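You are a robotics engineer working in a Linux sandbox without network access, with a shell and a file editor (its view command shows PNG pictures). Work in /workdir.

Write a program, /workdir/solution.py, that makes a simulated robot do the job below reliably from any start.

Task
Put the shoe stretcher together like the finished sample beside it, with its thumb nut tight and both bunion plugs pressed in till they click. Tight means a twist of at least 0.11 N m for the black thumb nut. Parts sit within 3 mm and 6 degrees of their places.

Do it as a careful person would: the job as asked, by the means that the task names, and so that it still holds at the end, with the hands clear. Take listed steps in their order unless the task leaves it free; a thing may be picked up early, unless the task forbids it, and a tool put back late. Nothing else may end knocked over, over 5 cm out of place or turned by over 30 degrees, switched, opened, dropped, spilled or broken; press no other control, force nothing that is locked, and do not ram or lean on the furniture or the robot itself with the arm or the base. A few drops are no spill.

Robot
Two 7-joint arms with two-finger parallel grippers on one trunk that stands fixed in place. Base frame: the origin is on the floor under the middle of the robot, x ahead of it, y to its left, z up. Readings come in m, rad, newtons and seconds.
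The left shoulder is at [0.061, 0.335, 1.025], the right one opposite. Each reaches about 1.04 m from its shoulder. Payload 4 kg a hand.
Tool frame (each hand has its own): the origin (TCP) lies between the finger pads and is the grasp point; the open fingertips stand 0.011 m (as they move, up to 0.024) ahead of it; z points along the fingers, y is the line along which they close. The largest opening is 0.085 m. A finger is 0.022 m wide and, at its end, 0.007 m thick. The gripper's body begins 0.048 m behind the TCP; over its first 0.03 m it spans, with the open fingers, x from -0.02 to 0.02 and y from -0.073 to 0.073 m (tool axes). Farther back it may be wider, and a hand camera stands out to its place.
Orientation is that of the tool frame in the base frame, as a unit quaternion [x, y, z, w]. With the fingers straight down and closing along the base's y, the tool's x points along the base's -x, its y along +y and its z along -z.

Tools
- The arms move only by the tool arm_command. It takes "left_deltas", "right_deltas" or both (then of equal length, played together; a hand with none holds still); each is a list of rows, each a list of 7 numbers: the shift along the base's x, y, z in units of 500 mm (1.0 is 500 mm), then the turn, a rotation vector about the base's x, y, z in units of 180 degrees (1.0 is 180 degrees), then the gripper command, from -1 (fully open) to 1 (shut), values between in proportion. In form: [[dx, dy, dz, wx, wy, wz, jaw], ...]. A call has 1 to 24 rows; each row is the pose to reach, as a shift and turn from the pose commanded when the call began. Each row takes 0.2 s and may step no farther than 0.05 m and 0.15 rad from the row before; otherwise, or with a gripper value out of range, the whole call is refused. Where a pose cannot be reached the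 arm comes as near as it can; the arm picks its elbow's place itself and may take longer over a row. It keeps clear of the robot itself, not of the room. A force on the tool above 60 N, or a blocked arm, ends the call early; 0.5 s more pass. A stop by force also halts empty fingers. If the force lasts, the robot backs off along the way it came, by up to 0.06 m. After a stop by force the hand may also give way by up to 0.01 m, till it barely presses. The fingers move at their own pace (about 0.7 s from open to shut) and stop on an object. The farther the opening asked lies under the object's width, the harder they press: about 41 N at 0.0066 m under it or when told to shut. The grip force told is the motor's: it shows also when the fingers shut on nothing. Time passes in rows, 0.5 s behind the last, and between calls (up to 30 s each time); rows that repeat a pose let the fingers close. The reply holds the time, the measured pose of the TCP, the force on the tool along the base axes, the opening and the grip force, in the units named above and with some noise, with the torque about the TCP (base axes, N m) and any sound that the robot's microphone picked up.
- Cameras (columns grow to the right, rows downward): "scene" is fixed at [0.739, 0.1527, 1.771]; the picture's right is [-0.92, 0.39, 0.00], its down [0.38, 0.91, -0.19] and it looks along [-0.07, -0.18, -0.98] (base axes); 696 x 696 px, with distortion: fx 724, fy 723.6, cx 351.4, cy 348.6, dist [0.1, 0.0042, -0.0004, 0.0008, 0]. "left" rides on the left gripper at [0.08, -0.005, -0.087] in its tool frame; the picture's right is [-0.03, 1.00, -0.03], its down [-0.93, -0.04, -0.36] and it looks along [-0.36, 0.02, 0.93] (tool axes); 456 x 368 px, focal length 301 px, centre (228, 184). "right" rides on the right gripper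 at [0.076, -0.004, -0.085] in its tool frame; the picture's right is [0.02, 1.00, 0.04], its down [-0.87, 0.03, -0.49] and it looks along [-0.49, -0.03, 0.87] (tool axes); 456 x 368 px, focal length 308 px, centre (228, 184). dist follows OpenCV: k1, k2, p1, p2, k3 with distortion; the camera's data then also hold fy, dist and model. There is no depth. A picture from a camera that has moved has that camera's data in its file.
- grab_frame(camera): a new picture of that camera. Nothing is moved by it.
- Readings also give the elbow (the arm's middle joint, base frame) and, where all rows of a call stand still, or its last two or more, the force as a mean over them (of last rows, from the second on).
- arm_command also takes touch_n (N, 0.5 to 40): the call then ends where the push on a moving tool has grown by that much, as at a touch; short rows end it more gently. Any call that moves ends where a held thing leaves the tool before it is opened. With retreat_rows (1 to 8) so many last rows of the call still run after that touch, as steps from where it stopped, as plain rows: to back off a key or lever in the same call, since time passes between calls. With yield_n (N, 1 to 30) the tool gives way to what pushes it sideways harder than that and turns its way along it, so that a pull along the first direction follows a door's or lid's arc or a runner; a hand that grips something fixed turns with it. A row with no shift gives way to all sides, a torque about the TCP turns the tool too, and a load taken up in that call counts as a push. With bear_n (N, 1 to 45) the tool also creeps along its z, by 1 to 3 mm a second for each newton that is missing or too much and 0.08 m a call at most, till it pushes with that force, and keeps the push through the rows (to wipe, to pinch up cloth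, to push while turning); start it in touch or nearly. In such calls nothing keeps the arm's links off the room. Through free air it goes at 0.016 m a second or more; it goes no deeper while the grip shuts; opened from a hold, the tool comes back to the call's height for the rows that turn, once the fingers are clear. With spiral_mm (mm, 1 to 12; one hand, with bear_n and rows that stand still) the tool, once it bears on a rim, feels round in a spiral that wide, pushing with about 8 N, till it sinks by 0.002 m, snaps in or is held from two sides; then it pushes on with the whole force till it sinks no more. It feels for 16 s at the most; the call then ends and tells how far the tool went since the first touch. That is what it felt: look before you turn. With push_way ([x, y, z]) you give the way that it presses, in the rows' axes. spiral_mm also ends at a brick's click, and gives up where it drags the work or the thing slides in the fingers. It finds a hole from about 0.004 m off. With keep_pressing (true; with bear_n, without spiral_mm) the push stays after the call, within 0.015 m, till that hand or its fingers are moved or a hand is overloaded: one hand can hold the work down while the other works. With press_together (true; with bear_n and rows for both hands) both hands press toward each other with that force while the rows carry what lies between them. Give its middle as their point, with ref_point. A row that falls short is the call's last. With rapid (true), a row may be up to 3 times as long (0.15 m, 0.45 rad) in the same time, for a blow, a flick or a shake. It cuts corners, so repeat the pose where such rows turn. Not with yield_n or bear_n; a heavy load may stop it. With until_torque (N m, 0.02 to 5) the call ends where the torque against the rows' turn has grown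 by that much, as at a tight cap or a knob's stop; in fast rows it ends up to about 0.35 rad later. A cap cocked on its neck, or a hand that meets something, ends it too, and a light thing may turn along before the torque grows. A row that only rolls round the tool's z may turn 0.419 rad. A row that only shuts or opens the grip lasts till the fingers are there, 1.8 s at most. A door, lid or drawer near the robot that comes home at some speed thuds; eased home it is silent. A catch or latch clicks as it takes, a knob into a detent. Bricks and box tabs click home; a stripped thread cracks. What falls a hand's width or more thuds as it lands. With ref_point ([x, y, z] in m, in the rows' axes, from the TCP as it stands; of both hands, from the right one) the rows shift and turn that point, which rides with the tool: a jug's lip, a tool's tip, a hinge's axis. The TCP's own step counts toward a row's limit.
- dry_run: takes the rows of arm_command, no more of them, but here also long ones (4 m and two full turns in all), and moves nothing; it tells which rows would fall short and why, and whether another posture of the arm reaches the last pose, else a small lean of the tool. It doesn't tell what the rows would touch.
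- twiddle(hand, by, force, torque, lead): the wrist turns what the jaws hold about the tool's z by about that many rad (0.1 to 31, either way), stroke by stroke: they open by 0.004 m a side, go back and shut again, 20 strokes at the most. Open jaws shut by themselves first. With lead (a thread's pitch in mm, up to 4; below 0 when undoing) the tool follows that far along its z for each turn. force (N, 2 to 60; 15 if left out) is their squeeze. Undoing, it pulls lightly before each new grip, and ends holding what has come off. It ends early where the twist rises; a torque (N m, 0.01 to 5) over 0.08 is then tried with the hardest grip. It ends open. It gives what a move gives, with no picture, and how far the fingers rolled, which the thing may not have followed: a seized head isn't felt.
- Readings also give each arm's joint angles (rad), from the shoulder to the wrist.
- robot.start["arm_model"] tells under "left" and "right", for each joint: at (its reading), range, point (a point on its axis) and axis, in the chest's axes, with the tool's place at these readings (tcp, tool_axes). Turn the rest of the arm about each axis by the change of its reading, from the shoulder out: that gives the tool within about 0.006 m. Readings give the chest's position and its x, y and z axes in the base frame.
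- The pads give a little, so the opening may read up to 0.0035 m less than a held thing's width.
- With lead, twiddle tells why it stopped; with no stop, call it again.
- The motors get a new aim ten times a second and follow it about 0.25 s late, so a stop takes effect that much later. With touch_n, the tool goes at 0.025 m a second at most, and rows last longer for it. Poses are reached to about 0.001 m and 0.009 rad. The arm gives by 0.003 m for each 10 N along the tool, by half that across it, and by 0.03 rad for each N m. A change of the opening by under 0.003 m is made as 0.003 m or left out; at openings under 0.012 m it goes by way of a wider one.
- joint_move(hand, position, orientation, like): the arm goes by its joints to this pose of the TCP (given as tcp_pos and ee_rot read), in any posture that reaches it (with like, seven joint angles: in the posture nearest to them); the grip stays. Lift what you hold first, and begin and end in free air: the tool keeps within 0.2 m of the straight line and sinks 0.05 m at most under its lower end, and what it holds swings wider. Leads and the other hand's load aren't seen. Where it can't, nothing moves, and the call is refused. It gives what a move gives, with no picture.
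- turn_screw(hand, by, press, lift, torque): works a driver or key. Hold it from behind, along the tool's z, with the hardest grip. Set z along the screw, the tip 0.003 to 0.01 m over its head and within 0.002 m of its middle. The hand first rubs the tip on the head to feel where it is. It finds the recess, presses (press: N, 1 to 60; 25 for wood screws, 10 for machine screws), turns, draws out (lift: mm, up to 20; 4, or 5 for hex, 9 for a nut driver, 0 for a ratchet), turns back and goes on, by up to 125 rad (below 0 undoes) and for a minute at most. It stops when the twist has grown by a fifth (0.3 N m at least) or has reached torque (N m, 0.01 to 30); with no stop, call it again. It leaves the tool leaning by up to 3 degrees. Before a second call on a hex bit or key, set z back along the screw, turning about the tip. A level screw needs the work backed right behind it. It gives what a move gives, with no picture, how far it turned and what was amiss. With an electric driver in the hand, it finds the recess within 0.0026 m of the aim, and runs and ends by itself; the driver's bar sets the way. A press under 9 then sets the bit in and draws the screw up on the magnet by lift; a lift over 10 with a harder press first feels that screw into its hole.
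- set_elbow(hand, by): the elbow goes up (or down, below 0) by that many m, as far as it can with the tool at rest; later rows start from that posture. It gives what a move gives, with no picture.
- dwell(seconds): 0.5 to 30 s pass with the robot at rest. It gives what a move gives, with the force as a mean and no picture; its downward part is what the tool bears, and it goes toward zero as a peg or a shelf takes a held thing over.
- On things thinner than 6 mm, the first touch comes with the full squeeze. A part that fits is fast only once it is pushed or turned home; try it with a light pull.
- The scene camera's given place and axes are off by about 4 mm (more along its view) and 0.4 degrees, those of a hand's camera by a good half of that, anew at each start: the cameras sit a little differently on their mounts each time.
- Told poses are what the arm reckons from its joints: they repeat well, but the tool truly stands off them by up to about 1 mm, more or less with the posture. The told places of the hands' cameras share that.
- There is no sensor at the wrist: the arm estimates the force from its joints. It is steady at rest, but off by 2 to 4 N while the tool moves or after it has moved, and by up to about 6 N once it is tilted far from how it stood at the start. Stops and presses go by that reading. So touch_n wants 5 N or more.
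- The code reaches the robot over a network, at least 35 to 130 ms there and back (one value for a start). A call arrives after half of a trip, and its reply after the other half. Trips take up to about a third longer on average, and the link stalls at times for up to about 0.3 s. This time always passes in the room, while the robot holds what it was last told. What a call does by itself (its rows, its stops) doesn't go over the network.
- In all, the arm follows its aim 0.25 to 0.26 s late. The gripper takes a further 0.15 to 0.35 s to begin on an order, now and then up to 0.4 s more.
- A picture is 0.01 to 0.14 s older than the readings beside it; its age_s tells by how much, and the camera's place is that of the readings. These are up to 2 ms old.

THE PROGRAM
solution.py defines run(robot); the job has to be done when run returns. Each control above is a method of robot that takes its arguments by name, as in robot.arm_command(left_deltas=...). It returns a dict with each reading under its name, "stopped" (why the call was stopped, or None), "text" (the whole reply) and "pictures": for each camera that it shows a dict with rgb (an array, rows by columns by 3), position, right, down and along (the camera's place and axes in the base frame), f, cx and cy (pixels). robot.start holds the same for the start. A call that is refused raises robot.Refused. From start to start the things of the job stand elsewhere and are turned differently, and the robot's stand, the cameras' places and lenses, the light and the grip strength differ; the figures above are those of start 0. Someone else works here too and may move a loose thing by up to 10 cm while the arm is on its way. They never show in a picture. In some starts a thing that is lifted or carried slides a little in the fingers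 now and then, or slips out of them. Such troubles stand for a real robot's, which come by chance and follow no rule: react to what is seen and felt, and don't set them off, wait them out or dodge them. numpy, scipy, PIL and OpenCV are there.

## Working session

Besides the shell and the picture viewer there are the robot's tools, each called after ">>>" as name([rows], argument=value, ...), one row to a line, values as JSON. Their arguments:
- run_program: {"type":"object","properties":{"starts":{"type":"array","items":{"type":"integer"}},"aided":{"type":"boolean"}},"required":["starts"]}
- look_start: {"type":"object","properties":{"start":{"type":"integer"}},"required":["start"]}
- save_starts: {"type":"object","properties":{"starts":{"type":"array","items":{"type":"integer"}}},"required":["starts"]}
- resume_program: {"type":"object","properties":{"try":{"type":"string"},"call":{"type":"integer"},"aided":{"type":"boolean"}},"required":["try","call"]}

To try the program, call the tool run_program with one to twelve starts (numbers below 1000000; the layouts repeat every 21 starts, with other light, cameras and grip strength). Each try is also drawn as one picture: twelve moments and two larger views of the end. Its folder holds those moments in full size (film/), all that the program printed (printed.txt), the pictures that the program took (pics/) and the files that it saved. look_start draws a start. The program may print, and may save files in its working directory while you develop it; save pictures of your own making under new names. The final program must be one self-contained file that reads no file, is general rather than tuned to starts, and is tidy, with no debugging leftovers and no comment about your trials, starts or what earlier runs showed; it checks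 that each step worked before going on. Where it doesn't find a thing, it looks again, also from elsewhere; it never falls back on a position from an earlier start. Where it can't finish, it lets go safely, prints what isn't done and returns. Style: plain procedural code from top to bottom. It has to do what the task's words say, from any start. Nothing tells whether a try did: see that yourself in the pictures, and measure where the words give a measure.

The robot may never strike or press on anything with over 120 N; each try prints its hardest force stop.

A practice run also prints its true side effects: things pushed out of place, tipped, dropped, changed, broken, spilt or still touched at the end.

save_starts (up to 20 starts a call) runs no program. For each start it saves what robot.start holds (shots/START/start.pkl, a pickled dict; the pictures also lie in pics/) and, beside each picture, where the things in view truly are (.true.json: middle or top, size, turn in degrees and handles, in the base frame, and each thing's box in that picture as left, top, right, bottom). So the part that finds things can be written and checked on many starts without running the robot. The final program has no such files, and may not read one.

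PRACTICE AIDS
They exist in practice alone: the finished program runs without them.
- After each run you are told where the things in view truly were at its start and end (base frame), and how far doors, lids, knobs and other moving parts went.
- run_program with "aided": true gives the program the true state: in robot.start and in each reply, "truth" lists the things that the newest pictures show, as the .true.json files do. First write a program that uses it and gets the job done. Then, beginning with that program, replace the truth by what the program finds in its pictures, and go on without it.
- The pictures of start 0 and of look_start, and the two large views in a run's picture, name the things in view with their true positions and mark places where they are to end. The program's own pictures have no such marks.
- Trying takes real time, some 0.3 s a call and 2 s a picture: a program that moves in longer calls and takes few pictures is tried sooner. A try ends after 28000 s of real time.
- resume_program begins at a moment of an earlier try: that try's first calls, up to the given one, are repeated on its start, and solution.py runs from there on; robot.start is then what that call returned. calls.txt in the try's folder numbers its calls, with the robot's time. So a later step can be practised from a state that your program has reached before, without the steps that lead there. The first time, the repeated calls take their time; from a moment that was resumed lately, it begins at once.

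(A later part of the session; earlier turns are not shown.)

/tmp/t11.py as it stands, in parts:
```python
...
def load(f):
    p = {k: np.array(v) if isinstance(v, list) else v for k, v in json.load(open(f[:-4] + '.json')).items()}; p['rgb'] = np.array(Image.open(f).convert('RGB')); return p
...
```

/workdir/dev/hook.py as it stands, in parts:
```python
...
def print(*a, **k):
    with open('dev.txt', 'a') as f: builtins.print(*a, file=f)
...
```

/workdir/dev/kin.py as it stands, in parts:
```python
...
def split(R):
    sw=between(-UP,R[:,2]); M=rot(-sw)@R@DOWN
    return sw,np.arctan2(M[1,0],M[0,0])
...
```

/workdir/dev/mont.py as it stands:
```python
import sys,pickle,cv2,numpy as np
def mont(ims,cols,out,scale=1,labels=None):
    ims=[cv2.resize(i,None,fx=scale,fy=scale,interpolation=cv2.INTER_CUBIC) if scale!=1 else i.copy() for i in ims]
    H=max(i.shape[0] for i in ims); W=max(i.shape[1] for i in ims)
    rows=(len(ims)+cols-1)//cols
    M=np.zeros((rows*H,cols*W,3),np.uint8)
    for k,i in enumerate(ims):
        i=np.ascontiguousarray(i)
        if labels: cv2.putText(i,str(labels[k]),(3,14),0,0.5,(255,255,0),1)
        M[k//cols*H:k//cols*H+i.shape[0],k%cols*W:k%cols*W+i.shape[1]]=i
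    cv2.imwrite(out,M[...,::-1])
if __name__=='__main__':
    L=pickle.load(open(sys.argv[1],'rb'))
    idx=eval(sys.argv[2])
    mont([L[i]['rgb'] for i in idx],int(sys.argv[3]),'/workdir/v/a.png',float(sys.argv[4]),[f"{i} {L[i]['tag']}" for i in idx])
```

>>> run_program(starts=[820001,820002,820003,820004,820005,820006,820007,820008,820009,820010,820011,820012])

```text
start 820001: the program ran to its end; ended at 1398 s after 726 calls; force stops 0; side effects: none; picture: runs/070_start820001/film.png
truly, at the start (base frame, m): stretcher spindle middle [0.678, 0.003, 0.756], turned -92.0 degrees; long toe block middle [0.76, -0.278, 0.744], turned -53.0 degrees; short toe block middle [0.648, -0.242, 0.744], turned 134.0 degrees; brass bridge plate middle [0.552, 0.156, 0.728], turned 168.0 degrees; heel block middle [0.594, 0.046, 0.749], turned -16.0 degrees; black thumb nut middle [0.518, -0.001, 0.73], turned 4.0 degrees; white bunion plug middle [0.547, -0.076, 0.731], turned 90.0 degrees; white bunion plug middle [0.552, -0.113, 0.731], turned -96.0 degrees; stretcher work board middle [0.684, 0.021, 0.723], turned -86.0 degrees
truly, at the end (base frame, m): stretcher spindle middle [0.678, 0.004, 0.756], turned -92.0 degrees; long toe block middle [0.698, -0.11, 0.748], turned -92.0 degrees; short toe block middle [0.649, -0.104, 0.748], turned -92.0 degrees; brass bridge plate middle [0.676, -0.058, 0.772], turned 88.0 degrees; heel block middle [0.679, 0.065, 0.749], turned -92.0 degrees; black thumb nut middle [0.676, -0.059, 0.783], turned 134.0 degrees; white bunion plug middle [0.651, -0.115, 0.758], turned -149.0 degrees; white bunion plug middle [0.695, -0.117, 0.758], turned 156.0 degrees
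truly, parts that move: white left trainer tongue turns from 0 (shut) to 150 (open) degrees: 108.6 at the start, 108.6 to 108.6 on the way, 108.6 at the end
The long toe block is in its place.
The short toe block is in its place.
The heel block is in its place.
The bridge plate is in its place.
The thumb nut is in its place.
The thumb nut stands a twist of 0.23 N m.
The first plug has clicked home.
The second plug has clicked home.
The heel block is in its place.
The shoe stretcher is put together.

start 820002: the program ran to its end; ended at 1690 s after 913 calls; force stops 0; side effects: none; picture: runs/070_start820002/film.png
truly, at the start (base frame, m): stretcher spindle middle [0.672, 0.043, 0.772], turned -96.0 degrees; long toe block middle [0.684, -0.265, 0.761], turned 148.0 degrees; short toe block middle [0.569, -0.243, 0.761], turned 45.0 degrees; brass bridge plate middle [0.586, 0.136, 0.745], turned -36.0 degrees; heel block middle [0.672, 0.295, 0.765], turned 164.0 degrees; black thumb nut middle [0.516, 0.027, 0.748], turned 94.0 degrees; white bunion plug middle [0.522, -0.132, 0.749], turned 72.0 degrees; white bunion plug middle [0.635, -0.163, 0.749], turned -73.0 degrees; stretcher work board middle [0.67, 0.014, 0.74], turned -94.0 degrees; finished sample stretcher middle [0.802, 0.195, 0.774], turned -94.0 degrees
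truly, at the end (base frame, m): stretcher spindle middle [0.673, 0.043, 0.772], turned -95.0 degrees; long toe block middle [0.687, -0.07, 0.765], turned -95.0 degrees; short toe block middle [0.639, -0.061, 0.765], turned -95.0 degrees; brass bridge plate middle [0.668, -0.018, 0.788], turned -94.0 degrees; heel block middle [0.679, 0.102, 0.765], turned -96.0 degrees; black thumb nut middle [0.667, -0.018, 0.799], turned -108.0 degrees; white bunion plug middle [0.684, -0.076, 0.775], turned -128.0 degrees; white bunion plug middle [0.641, -0.072, 0.775], turned -135.0 degrees
truly, parts that move: white left trainer tongue turns from 0 (shut) to 150 (open) degrees: 130.6 at the start, 130.6 to 130.6 on the way, 130.6 at the end
The long toe block is in its place.
short toe block: the short toe block has been moved
The short toe block is in its place.
The heel block is in its place.
The bridge plate is in its place.
The thumb nut is in its place.
The thumb nut stands a twist of 0.28 N m.
first plug: the first plug has slipped out of the right hand
first plug: the first plug has slid in the fingers
first plug: the first plug has slipped out of the right hand
The first plug has clicked home.
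The second plug has clicked home.
The heel block is in its place.
The shoe stretcher is put together.

start 820003: the program ran to its end; ended at 1963 s after 1128 calls; force stops 0; side effects: none; picture: runs/070_start820003/film.png
truly, at the start (base frame, m): stretcher spindle middle [0.689, 0.086, 0.762], turned -75.0 degrees; long toe block middle [0.651, -0.169, 0.751], turned -13.0 degrees; short toe block middle [0.772, -0.161, 0.751], turned 71.0 degrees; brass bridge plate middle [0.558, 0.209, 0.735], turned -155.0 degrees; heel block middle [0.619, 0.294, 0.755], turned 11.0 degrees; black thumb nut middle [0.515, 0.165, 0.738], turned -144.0 degrees; white bunion plug middle [0.499, 0.064, 0.727], turned 30.0 degrees; white bunion plug middle [0.611, -0.033, 0.739], turned -145.0 degrees; stretcher work board middle [0.673, 0.113, 0.73], turned -84.0 degrees; finished sample stretcher middle [0.771, 0.311, 0.763], turned -84.0 degrees
truly, at the end (base frame, m): stretcher spindle middle [0.68, -0.055, 0.762], turned -94.0 degrees; long toe block middle [0.695, -0.165, 0.754], turned -94.0 degrees; short toe block middle [0.649, -0.157, 0.754], turned -94.0 degrees; brass bridge plate middle [0.676, -0.114, 0.778], turned 86.0 degrees; heel block middle [0.684, 0.005, 0.755], turned -94.0 degrees; black thumb nut middle [0.675, -0.115, 0.789], turned -106.0 degrees; white bunion plug middle [0.65, -0.169, 0.765], turned 52.0 degrees; white bunion plug middle [0.692, -0.172, 0.765], turned -165.0 degrees
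truly, parts that move: white left trainer tongue turns from 0 (shut) to 150 (open) degrees: 143.5 at the start, 143.5 to 143.5 on the way, 143.5 at the end
long toe block: the long toe block has slipped out of the left hand
The long toe block is in its place.
short toe block: the short toe block has slipped out of the right hand
short toe block: the short toe block has slipped out of the right hand
short toe block: the short toe block has slipped out of the right hand
The short toe block is in its place.
The heel block is in its place.
The bridge plate is in its place.
The thumb nut is in its place.
The thumb nut stands a twist of 0.23 N m.
The first plug has clicked home.
second plug: the second plug has been moved
The second plug has clicked home.
The heel block is in its place.
The shoe stretcher is put together.

start 820004: the program ran to its end; ended at 1404 s after 750 calls; force stops 0; side effects: none; picture: runs/070_start820004/film.png
truly, at the start (base frame, m): stretcher spindle middle [0.685, -0.043, 0.756], turned -106.0 degrees; long toe block middle [0.593, -0.273, 0.744], turned 124.0 degrees; short toe block middle [0.732, -0.291, 0.744], turned -88.0 degrees; brass bridge plate middle [0.56, 0.11, 0.728], turned -24.0 degrees; heel block middle [0.64, 0.237, 0.749], turned -20.0 degrees; black thumb nut middle [0.492, 0.112, 0.719], turned -175.0 degrees; white bunion plug middle [0.576, -0.031, 0.732], turned 66.0 degrees; white bunion plug middle [0.511, -0.175, 0.732], turned -157.0 degrees; stretcher work board middle [0.672, -0.022, 0.723], turned -94.0 degrees
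truly, at the end (base frame, m): stretcher spindle middle [0.685, 0.054, 0.756], turned -104.0 degrees; long toe block middle [0.681, -0.062, 0.748], turned -104.0 degrees; short toe block middle [0.634, -0.045, 0.748], turned -105.0 degrees; brass bridge plate middle [0.669, -0.007, 0.773], turned 75.0 degrees; heel block middle [0.7, 0.114, 0.749], turned -104.0 degrees; black thumb nut middle [0.67, -0.006, 0.784], turned -50.0 degrees; white bunion plug middle [0.634, -0.057, 0.759], turned -140.0 degrees; white bunion plug middle [0.676, -0.068, 0.759], turned -143.0 degrees
truly, parts that move: white left trainer tongue turns from 0 (shut) to 150 (open) degrees: 101.8 at the start, 101.8 to 101.8 on the way, 101.8 at the end
long toe block: the spindle has been moved
The long toe block is in its place.
The short toe block is in its place.
The heel block is in its place.
The bridge plate is in its place.
The thumb nut is in its place.
The thumb nut stands a twist of 0.23 N m.
The first plug has clicked home.
The second plug has clicked home.
The heel block is in its place.
The shoe stretcher is put together.

start 820005: the program ran to its end; ended at 1507 s after 790 calls; force stops 0; side effects: none; picture: runs/070_start820005/film.png
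truly, at the start (base frame, m): stretcher spindle middle [0.684, -0.015, 0.765], turned -99.0 degrees; long toe block middle [0.618, -0.277, 0.753], turned 62.0 degrees; short toe block middle [0.746, -0.253, 0.753], turned -24.0 degrees; brass bridge plate middle [0.548, 0.14, 0.737], turned -179.0 degrees; heel block middle [0.59, 0.282, 0.758], turned -131.0 degrees; black thumb nut middle [0.508, 0.007, 0.739], turned -124.0 degrees; white bunion plug middle [0.615, -0.111, 0.74], turned -131.0 degrees; white bunion plug middle [0.521, -0.191, 0.74], turned 56.0 degrees; stretcher work board middle [0.675, 0.012, 0.732], turned -86.0 degrees; finished sample stretcher middle [0.785, 0.217, 0.766], turned -86.0 degrees
truly, at the end (base frame, m): stretcher spindle middle [0.664, 0.088, 0.765], turned -93.0 degrees; long toe block middle [0.684, -0.028, 0.757], turned -93.0 degrees; short toe block middle [0.634, -0.021, 0.757], turned -93.0 degrees; brass bridge plate middle [0.662, 0.025, 0.782], turned -93.0 degrees; heel block middle [0.666, 0.151, 0.758], turned -93.0 degrees; black thumb nut middle [0.661, 0.025, 0.793], turned 32.0 degrees; white bunion plug middle [0.636, -0.032, 0.768], turned -22.0 degrees; white bunion plug middle [0.681, -0.034, 0.769], turned -42.0 degrees; red brush pot middle [0.717, 0.592, 0.761], turned 89.0 degrees
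truly, parts that move: white left trainer tongue turns from 0 (shut) to 150 (open) degrees: 139.3 at the start, 139.3 to 139.3 on the way, 139.3 at the end
The long toe block is in its place.
short toe block: the short toe block has been moved
The short toe block is in its place.
The heel block is in its place.
The bridge plate is in its place.
The thumb nut is in its place.
The thumb nut stands a twist of 0.38 N m.
The first plug has clicked home.
The second plug has clicked home.
The heel block is in its place.
The shoe stretcher is put together.

start 820006: the program ran to its end; ended at 1406 s after 739 calls; force stops 0; side effects: none; picture: runs/070_start820006/film.png
truly, at the start (base frame, m): stretcher spindle middle [0.666, -0.103, 0.769], turned -89.0 degrees; long toe block middle [0.674, -0.363, 0.757], turned 160.0 degrees; short toe block middle [0.551, -0.366, 0.757], turned 101.0 degrees; brass bridge plate middle [0.558, 0.038, 0.742], turned -174.0 degrees; heel block middle [0.607, 0.156, 0.762], turned -177.0 degrees; black thumb nut middle [0.526, -0.076, 0.744], turned 1.0 degrees; white bunion plug middle [0.468, -0.111, 0.734], turned 122.0 degrees; white bunion plug middle [0.458, -0.211, 0.734], turned 71.0 degrees; stretcher work board middle [0.661, -0.092, 0.737], turned -96.0 degrees; finished sample stretcher middle [0.798, 0.084, 0.77], turned -96.0 degrees
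truly, at the end (base frame, m): stretcher spindle middle [0.669, -0.105, 0.769], turned -88.0 degrees; long toe block middle [0.696, -0.215, 0.761], turned -89.0 degrees; short toe block middle [0.648, -0.211, 0.761], turned -88.0 degrees; brass bridge plate middle [0.671, -0.166, 0.785], turned 92.0 degrees; heel block middle [0.667, -0.044, 0.762], turned -88.0 degrees; black thumb nut middle [0.67, -0.166, 0.796], turned -58.0 degrees; white bunion plug middle [0.694, -0.221, 0.772], turned -129.0 degrees; white bunion plug middle [0.65, -0.223, 0.772], turned -160.0 degrees
truly, parts that move: white left trainer tongue turns from 0 (shut) to 150 (open) degrees: 114.5 at the start, 114.5 to 114.5 on the way, 114.5 at the end
The long toe block is in its place.
The short toe block is in its place.
The heel block is in its place.
The bridge plate is in its place.
The thumb nut is in its place.
The thumb nut stands a twist of 0.26 N m.
The first plug has clicked home.
second plug: the right arm fell short
The second plug has clicked home.
The heel block is in its place.
The shoe stretcher is put together.

start 820007: the program ran to its end; ended at 1390 s after 713 calls; force stops 0; side effects: none; picture: runs/070_start820007/film.png
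truly, at the start (base frame, m): stretcher spindle middle [0.756, -0.183, 0.76], turned -99.0 degrees; long toe block middle [0.765, -0.422, 0.748], turned 58.0 degrees; short toe block middle [0.657, -0.415, 0.748], turned 27.0 degrees; brass bridge plate middle [0.667, 0.022, 0.732], turned 172.0 degrees; heel block middle [0.748, 0.122, 0.753], turned -33.0 degrees; black thumb nut middle [0.579, -0.097, 0.723], turned 124.0 degrees; white bunion plug middle [0.598, -0.136, 0.736], turned -87.0 degrees; white bunion plug middle [0.562, -0.255, 0.724], turned -133.0 degrees; stretcher work board middle [0.757, -0.146, 0.727], turned -97.0 degrees
truly, at the end (base frame, m): stretcher spindle middle [0.706, -0.162, 0.76], turned -89.0 degrees; long toe block middle [0.733, -0.275, 0.752], turned -89.0 degrees; short toe block middle [0.684, -0.271, 0.752], turned -88.0 degrees; brass bridge plate middle [0.708, -0.225, 0.776], turned 91.0 degrees; heel block middle [0.704, -0.101, 0.753], turned -89.0 degrees; black thumb nut middle [0.707, -0.224, 0.787], turned 121.0 degrees; white bunion plug middle [0.731, -0.281, 0.763], turned -175.0 degrees; white bunion plug middle [0.687, -0.282, 0.762], turned -93.0 degrees
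truly, parts that move: white left trainer tongue turns from 0 (shut) to 150 (open) degrees: 117.1 at the start, 117.1 to 117.1 on the way, 117.1 at the end
The long toe block is in its place.
The short toe block is in its place.
The heel block is in its place.
The bridge plate is in its place.
The thumb nut is in its place.
The thumb nut stands a twist of 0.27 N m.
The first plug has clicked home.
The second plug has clicked home.
The heel block is in its place.
The shoe stretcher is put together.

start 820008: the program ran to its end; ended at 2561 s after 1473 calls; force stops 0; side effects: none; picture: runs/070_start820008/film.png
truly, at the start (base frame, m): stretcher spindle middle [0.749, 0.02, 0.766], turned -90.0 degrees; long toe block middle [0.783, -0.242, 0.754], turned 47.0 degrees; short toe block middle [0.687, -0.264, 0.754], turned -124.0 degrees; brass bridge plate middle [0.632, 0.167, 0.739], turned 93.0 degrees; heel block middle [0.643, 0.321, 0.759], turned -108.0 degrees; black thumb nut middle [0.597, 0.091, 0.741], turned -158.0 degrees; white bunion plug middle [0.61, -0.013, 0.742], turned -176.0 degrees; white bunion plug middle [0.66, -0.172, 0.742], turned -24.0 degrees; stretcher work board middle [0.735, 0.017, 0.733], turned -89.0 degrees; finished sample stretcher middle [0.851, 0.207, 0.767], turned -89.0 degrees
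truly, at the end (base frame, m): stretcher spindle middle [0.68, -0.065, 0.766], turned -90.0 degrees; long toe block middle [0.703, -0.176, 0.758], turned -90.0 degrees; short toe block middle [0.656, -0.171, 0.758], turned -91.0 degrees; brass bridge plate middle [0.68, -0.127, 0.781], turned 90.0 degrees; heel block middle [0.68, -0.006, 0.759], turned -90.0 degrees; black thumb nut middle [0.68, -0.126, 0.792], turned -59.0 degrees; white bunion plug middle [0.658, -0.182, 0.768], turned -76.0 degrees; white bunion plug middle [0.701, -0.182, 0.768], turned 155.0 degrees
truly, parts that move: white left trainer tongue turns from 0 (shut) to 150 (open) degrees: 105.2 at the start, 105.2 to 105.2 on the way, 105.2 at the end
long toe block: the long toe block has slid in the fingers
long toe block: the long toe block has slipped out of the right hand
long toe block: the second plug is not where it seemed to be
long toe block: the long toe block is not where it seemed to be
The long toe block is in its place.
The short toe block is in its place.
heel block: the heel block has slipped out of the left hand
The heel block is in its place.
The bridge plate is in its place.
The thumb nut is in its place.
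The thumb nut stands a twist of 0.27 N m.
first plug: the first plug is not where it seemed to be
The first plug has clicked home.
The second plug has clicked home.
The heel block is in its place.
The shoe stretcher is put together.

start 820009: the program ran to its end; ended at 1285 s after 713 calls; force stops 0; side effects: none; picture: runs/070_start820009/film.png
truly, at the start (base frame, m): stretcher spindle middle [0.746, -0.082, 0.758], turned -105.0 degrees; long toe block middle [0.762, -0.333, 0.746], turned 61.0 degrees; short toe block middle [0.663, -0.312, 0.746], turned -82.0 degrees; brass bridge plate middle [0.643, 0.095, 0.731], turned 176.0 degrees; heel block middle [0.695, 0.202, 0.751], turned 44.0 degrees; black thumb nut middle [0.709, 0.054, 0.733], turned -84.0 degrees; white bunion plug middle [0.652, -0.069, 0.734], turned 151.0 degrees; white bunion plug middle [0.657, -0.189, 0.734], turned -132.0 degrees; stretcher work board middle [0.752, -0.061, 0.725], turned -95.0 degrees
truly, at the end (base frame, m): stretcher spindle middle [0.747, -0.081, 0.758], turned -105.0 degrees; long toe block middle [0.741, -0.195, 0.75], turned -105.0 degrees; short toe block middle [0.696, -0.178, 0.75], turned -105.0 degrees; brass bridge plate middle [0.731, -0.14, 0.774], turned 75.0 degrees; heel block middle [0.763, -0.022, 0.751], turned -105.0 degrees; black thumb nut middle [0.731, -0.14, 0.785], turned -164.0 degrees; white bunion plug middle [0.737, -0.2, 0.76], turned -157.0 degrees; white bunion plug middle [0.695, -0.189, 0.76], turned -159.0 degrees
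truly, parts that move: white left trainer tongue turns from 0 (shut) to 150 (open) degrees: 132 at the start, 132 to 132 on the way, 132 at the end
The long toe block is in its place.
The short toe block is in its place.
The heel block is in its place.
The bridge plate is in its place.
The thumb nut is in its place.
The thumb nut stands a twist of 0.25 N m.
The first plug has clicked home.
The second plug has clicked home.
The heel block is in its place.
The shoe stretcher is put together.

start 820010: the program ran to its end; ended at 1540 s after 837 calls; force stops 0; side effects: none; picture: runs/070_start820010/film.png
truly, at the start (base frame, m): stretcher spindle middle [0.725, -0.059, 0.76], turned -97.0 degrees; long toe block middle [0.774, -0.348, 0.748], turned 160.0 degrees; short toe block middle [0.626, -0.294, 0.748], turned 105.0 degrees; brass bridge plate middle [0.632, 0.119, 0.732], turned 173.0 degrees; heel block middle [0.764, 0.195, 0.753], turned -134.0 degrees; black thumb nut middle [0.595, 0.086, 0.734], turned -2.0 degrees; white bunion plug middle [0.575, -0.064, 0.735], turned -106.0 degrees; white bunion plug middle [0.585, -0.121, 0.735], turned 62.0 degrees; stretcher work board middle [0.739, -0.041, 0.727], turned -96.0 degrees
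truly, at the end (base frame, m): stretcher spindle middle [0.725, -0.061, 0.76], turned -97.0 degrees; long toe block middle [0.735, -0.178, 0.752], turned -98.0 degrees; short toe block middle [0.687, -0.166, 0.752], turned -98.0 degrees; brass bridge plate middle [0.717, -0.124, 0.776], turned 82.0 degrees; heel block middle [0.733, 0.0, 0.753], turned -98.0 degrees; black thumb nut middle [0.717, -0.124, 0.788], turned 169.0 degrees; white bunion plug middle [0.687, -0.178, 0.763], turned 136.0 degrees; white bunion plug middle [0.731, -0.184, 0.762], turned 140.0 degrees
truly, parts that move: white left trainer tongue turns from 0 (shut) to 150 (open) degrees: 126.7 at the start, 126.7 to 126.7 on the way, 126.7 at the end
The long toe block is in its place.
The short toe block is in its place.
The heel block is in its place.
The bridge plate is in its place.
The thumb nut is in its place.
The thumb nut stands a twist of 0.35 N m.
first plug: the first plug is not on the spindle
The first plug has clicked home.
The second plug has clicked home.
The heel block is in its place.
The shoe stretcher is put together.

start 820011: the program ran to its end; ended at 1556 s after 845 calls; force stops 0; side effects: none; picture: runs/070_start820011/film.png
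truly, at the start (base frame, m): stretcher spindle middle [0.738, 0.176, 0.763], turned -87.0 degrees; long toe block middle [0.701, -0.09, 0.751], turned 116.0 degrees; short toe block middle [0.848, -0.096, 0.751], turned -19.0 degrees; brass bridge plate middle [0.635, 0.291, 0.734], turned -170.0 degrees; heel block middle [0.58, 0.166, 0.755], turned 82.0 degrees; black thumb nut middle [0.596, 0.321, 0.737], turned -65.0 degrees; white bunion plug middle [0.671, 0.153, 0.738], turned 115.0 degrees; white bunion plug middle [0.601, 0.093, 0.738], turned -119.0 degrees; stretcher work board middle [0.747, 0.194, 0.729], turned -84.0 degrees; finished sample stretcher middle [0.849, 0.403, 0.764], turned -84.0 degrees
truly, at the end (base frame, m): stretcher spindle middle [0.677, -0.039, 0.763], turned -99.0 degrees; long toe block middle [0.684, -0.156, 0.754], turned -99.0 degrees; short toe block middle [0.635, -0.144, 0.755], turned -99.0 degrees; brass bridge plate middle [0.667, -0.101, 0.779], turned -99.0 degrees; heel block middle [0.686, 0.023, 0.755], turned -98.0 degrees; black thumb nut middle [0.667, -0.101, 0.79], turned 30.0 degrees; white bunion plug middle [0.636, -0.156, 0.766], turned 131.0 degrees; white bunion plug middle [0.68, -0.162, 0.766], turned -154.0 degrees
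truly, parts that move: white left trainer tongue turns from 0 (shut) to 150 (open) degrees: 100.2 at the start, 100.2 to 100.2 on the way, 100.2 at the end
The long toe block is in its place.
short toe block: the short toe block has slipped out of the left hand
The short toe block is in its place.
The heel block is in its place.
The bridge plate is in its place.
The thumb nut is in its place.
The thumb nut stands a twist of 0.30 N m.
The first plug has clicked home.
The second plug has clicked home.
The heel block is in its place.
The shoe stretcher is put together.

start 820012: the program ran to its end; ended at 1676 s after 905 calls; force stops 0; side effects: none; picture: runs/070_start820012/film.png
truly, at the start (base frame, m): stretcher spindle middle [0.678, -0.086, 0.757], turned -87.0 degrees; long toe block middle [0.768, -0.145, 0.745], turned -86.0 degrees; short toe block middle [0.886, -0.145, 0.745], turned 52.0 degrees; brass bridge plate middle [0.66, 0.272, 0.729], turned -26.0 degrees; heel block middle [0.685, 0.35, 0.75], turned 117.0 degrees; black thumb nut middle [0.614, 0.236, 0.72], turned 45.0 degrees; white bunion plug middle [0.627, 0.115, 0.724], turned 175.0 degrees; white bunion plug middle [0.728, 0.075, 0.733], turned -44.0 degrees
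truly, at the end (base frame, m): stretcher spindle middle [0.692, -0.091, 0.757], turned -80.0 degrees; long toe block middle [0.736, -0.199, 0.749], turned -80.0 degrees; short toe block middle [0.686, -0.202, 0.749], turned -80.0 degrees; brass bridge plate middle [0.703, -0.153, 0.774], turned -80.0 degrees; heel block middle [0.681, -0.029, 0.75], turned -80.0 degrees; black thumb nut middle [0.703, -0.153, 0.785], turned -6.0 degrees; white bunion plug middle [0.691, -0.214, 0.76], turned -175.0 degrees; white bunion plug middle [0.735, -0.206, 0.76], turned -124.0 degrees
truly, parts that move: white left trainer tongue turns from 0 (shut) to 150 (open) degrees: 133.1 at the start, 133.1 to 133.1 on the way, 133.1 at the end
The long toe block is in its place.
The short toe block is in its place.
The heel block is in its place.
The bridge plate is in its place.
The thumb nut is in its place.
The thumb nut stands a twist of 0.26 N m.
The first plug has clicked home.
The second plug has clicked home.
The heel block is in its place.
The shoe stretcher is put together.
```

```bash
cd /workdir && cp solution.py /tmp/fallback2.py && cat > /tmp/chk.py <<'E'
import numpy as np,sys
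# spindle, long, short, bridge, heel (x y z yaw), nut, plug, plug (x y z); mm and degrees
R=[]
for l in open(sys.argv[1]):
    v=np.array(l.split()[1:],float); A=v[:20].reshape(5,4); P=np.vstack([A[1:,:3],v[20:].reshape(3,3)])-A[0,:3]
    a=np.arctan2(P[4,1]-P[3,1],P[4,0]-P[3,0]); c,s=np.cos(a),np.sin(a)
    P=P@np.array([[c,-s,0],[s,c,0],[0,0,1]]); P[5:]=P[5:][np.argsort(P[5:,1])]
    k=(P[[0,1,5,6],0].mean())/114.5
    R.append((l.split()[0],P/k,np.abs((A[1:,3]-A[0,3]+90)%180-90).max(),abs(np.degrees(a)-A[0,3])))
M=np.median([r[1] for r in R],0); print(M.round(1))
for n,P,y,d in R: print(n,'worst offset %.1f mm, worst turn %.0f deg, axis %.1f'%(np.linalg.norm(P-M,axis=1).max(),y,d))
E
cat > /tmp/ends.txt <<'E'
820001 678 4 756 -92 698 -110 748 -92 649 -104 748 -92 676 -58 772 88 679 65 749 -92 676 -59 783 651 -115 758 695 -117 758
820002 673 43 772 -95 687 -70 765 -95 639 -61 765 -95 668 -18 788 -94 679 102 765 -96 667 -18 799 684 -76 775 641 -72 775
820003 680 -55 762 -94 695 -165 754 -94 649 -157 754 -94 676 -114 778 86 684 5 755 -94 675 -115 789 650 -169 765 692 -172 765
820004 685 54 756 -104 681 -62 748 -104 634 -45 748 -105 669 -7 773 75 700 114 749 -104 670 -6 784 634 -57 759 676 -68 759
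820005 664 88 765 -93 684 -28 757 -93 634 -21 757 -93 662 25 782 -93 666 151 758 -93 661 25 793 636 -32 768 681 -34 769
820006 669 -105 769 -88 696 -215 761 -89 648 -211 761 -88 671 -166 785 92 667 -44 762 -88 670 -166 796 694 -221 772 650 -223 772
820007 706 -162 760 -89 733 -275 752 -89 684 -271 752 -88 708 -225 776 91 704 -101 753 -89 707 -224 787 731 -281 763 687 -282 762
820008 680 -65 766 -90 703 -176 758 -90 656 -171 758 -91 680 -127 781 90 680 -6 759 -90 680 -126 792 658 -182 768 701 -182 768
820009 747 -81 758 -105 741 -195 750 -105 696 -178 750 -105 731 -140 774 75 763 -22 751 -105 731 -140 785 737 -200 760 695 -189 760
820010 725 -61 760 -97 735 -178 752 -98 687 -166 752 -98 717 -124 776 82 733 0 753 -98 717 -124 788 687 -178 763 731 -184 762
820011 677 -39 763 -99 684 -156 754 -99 635 -144 755 -99 667 -101 779 -99 686 23 755 -98 667 -101 790 636 -156 766 680 -162 766
820012 692 -91 757 -80 736 -199 749 -80 686 -202 749 -80 703 -153 774 -80 681 -29 750 -80 703 -153 785 691 -214 760 735 -206 760
E
python3 /tmp/chk.py /tmp/ends.txt; grep -n "^SEAT" -A3 solution.py
python3 - <<'E'
import sys,glob; sys.path[:0]=['/workdir/dev']
from mont import mont
from PIL import Image; import numpy as np
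ims=[]
for r in sorted(glob.glob('/workdir/runs/070_*')):
    f=sorted(glob.glob(r+'/pics/*.png'),key=lambda f:int(f.split('/')[-1].split('_')[0]))
    s=[x for x in f if 'scene' in x][-1]
    import json; c=json.load(open(s[:-4]+'.json'))
    row=[l.split() for l in open('/tmp/ends.txt') if l.startswith(r[-6:])][0]
    d=np.array(row[1:4],float)/1000-c['position']; z=d@c['along']; u=int(c['cx']+c['f']*(d@c['right'])/z); v=int(c['cy']+c['f']*(d@c['down'])/z)
    ims.append(np.array(Image.open(s).convert('RGB').crop((u-180,v-160,u+180,v+160))))
mont(ims,4,'/workdir/v/a.png',1.05)
E
```

```text
[[ 1.126e+02  2.410e+01 -7.900e+00]
 [ 1.076e+02 -2.440e+01 -7.900e+00]
 [ 6.200e+01  1.000e-01  1.620e+01]
 [-6.130e+01 -2.000e-01 -7.000e+00]
 [ 6.200e+01 -2.000e-01  2.740e+01]
 [ 1.189e+02 -2.230e+01  2.900e+00]
 [ 1.188e+02  2.140e+01  3.000e+00]]
820001 worst offset 2.0 mm, worst turn 0 deg, axis 0.6
820002 worst offset 1.7 mm, worst turn 1 deg, axis 0.7
820003 worst offset 1.1 mm, worst turn 0 deg, axis 0.3
820004 worst offset 1.1 mm, worst turn 1 deg, axis 0.0
820005 worst offset 1.0 mm, worst turn 0 deg, axis 0.7
820006 worst offset 1.2 mm, worst turn 1 deg, axis 0.6
820007 worst offset 1.1 mm, worst turn 1 deg, axis 0.4
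820008 worst offset 1.4 mm, worst turn 1 deg, axis 0.0
820009 worst offset 1.0 mm, worst turn 0 deg, axis 0.2
820010 worst offset 1.1 mm, worst turn 1 deg, axis 0.4
820011 worst offset 1.1 mm, worst turn 1 deg, axis 0.3
820012 worst offset 1.0 mm, worst turn 0 deg, axis 0.1
96:SEAT = {'long toe block': (55.6, 14.4, 2.8), 'short toe block': (55.6, -14.4, 2.8),
97-        HEEL: (-123.7, 0, 0), BRIDGE: (0, 0, 42.8), NUT: (0, 0, 51.3),
98-        PLUGS[0]: (57.5, 22.05, 30.2), PLUGS[1]: (57.5, -22.05, 30.2)}     # from the foot of the stud
99-KNOB = (-205.5, 0, 19.5)
```

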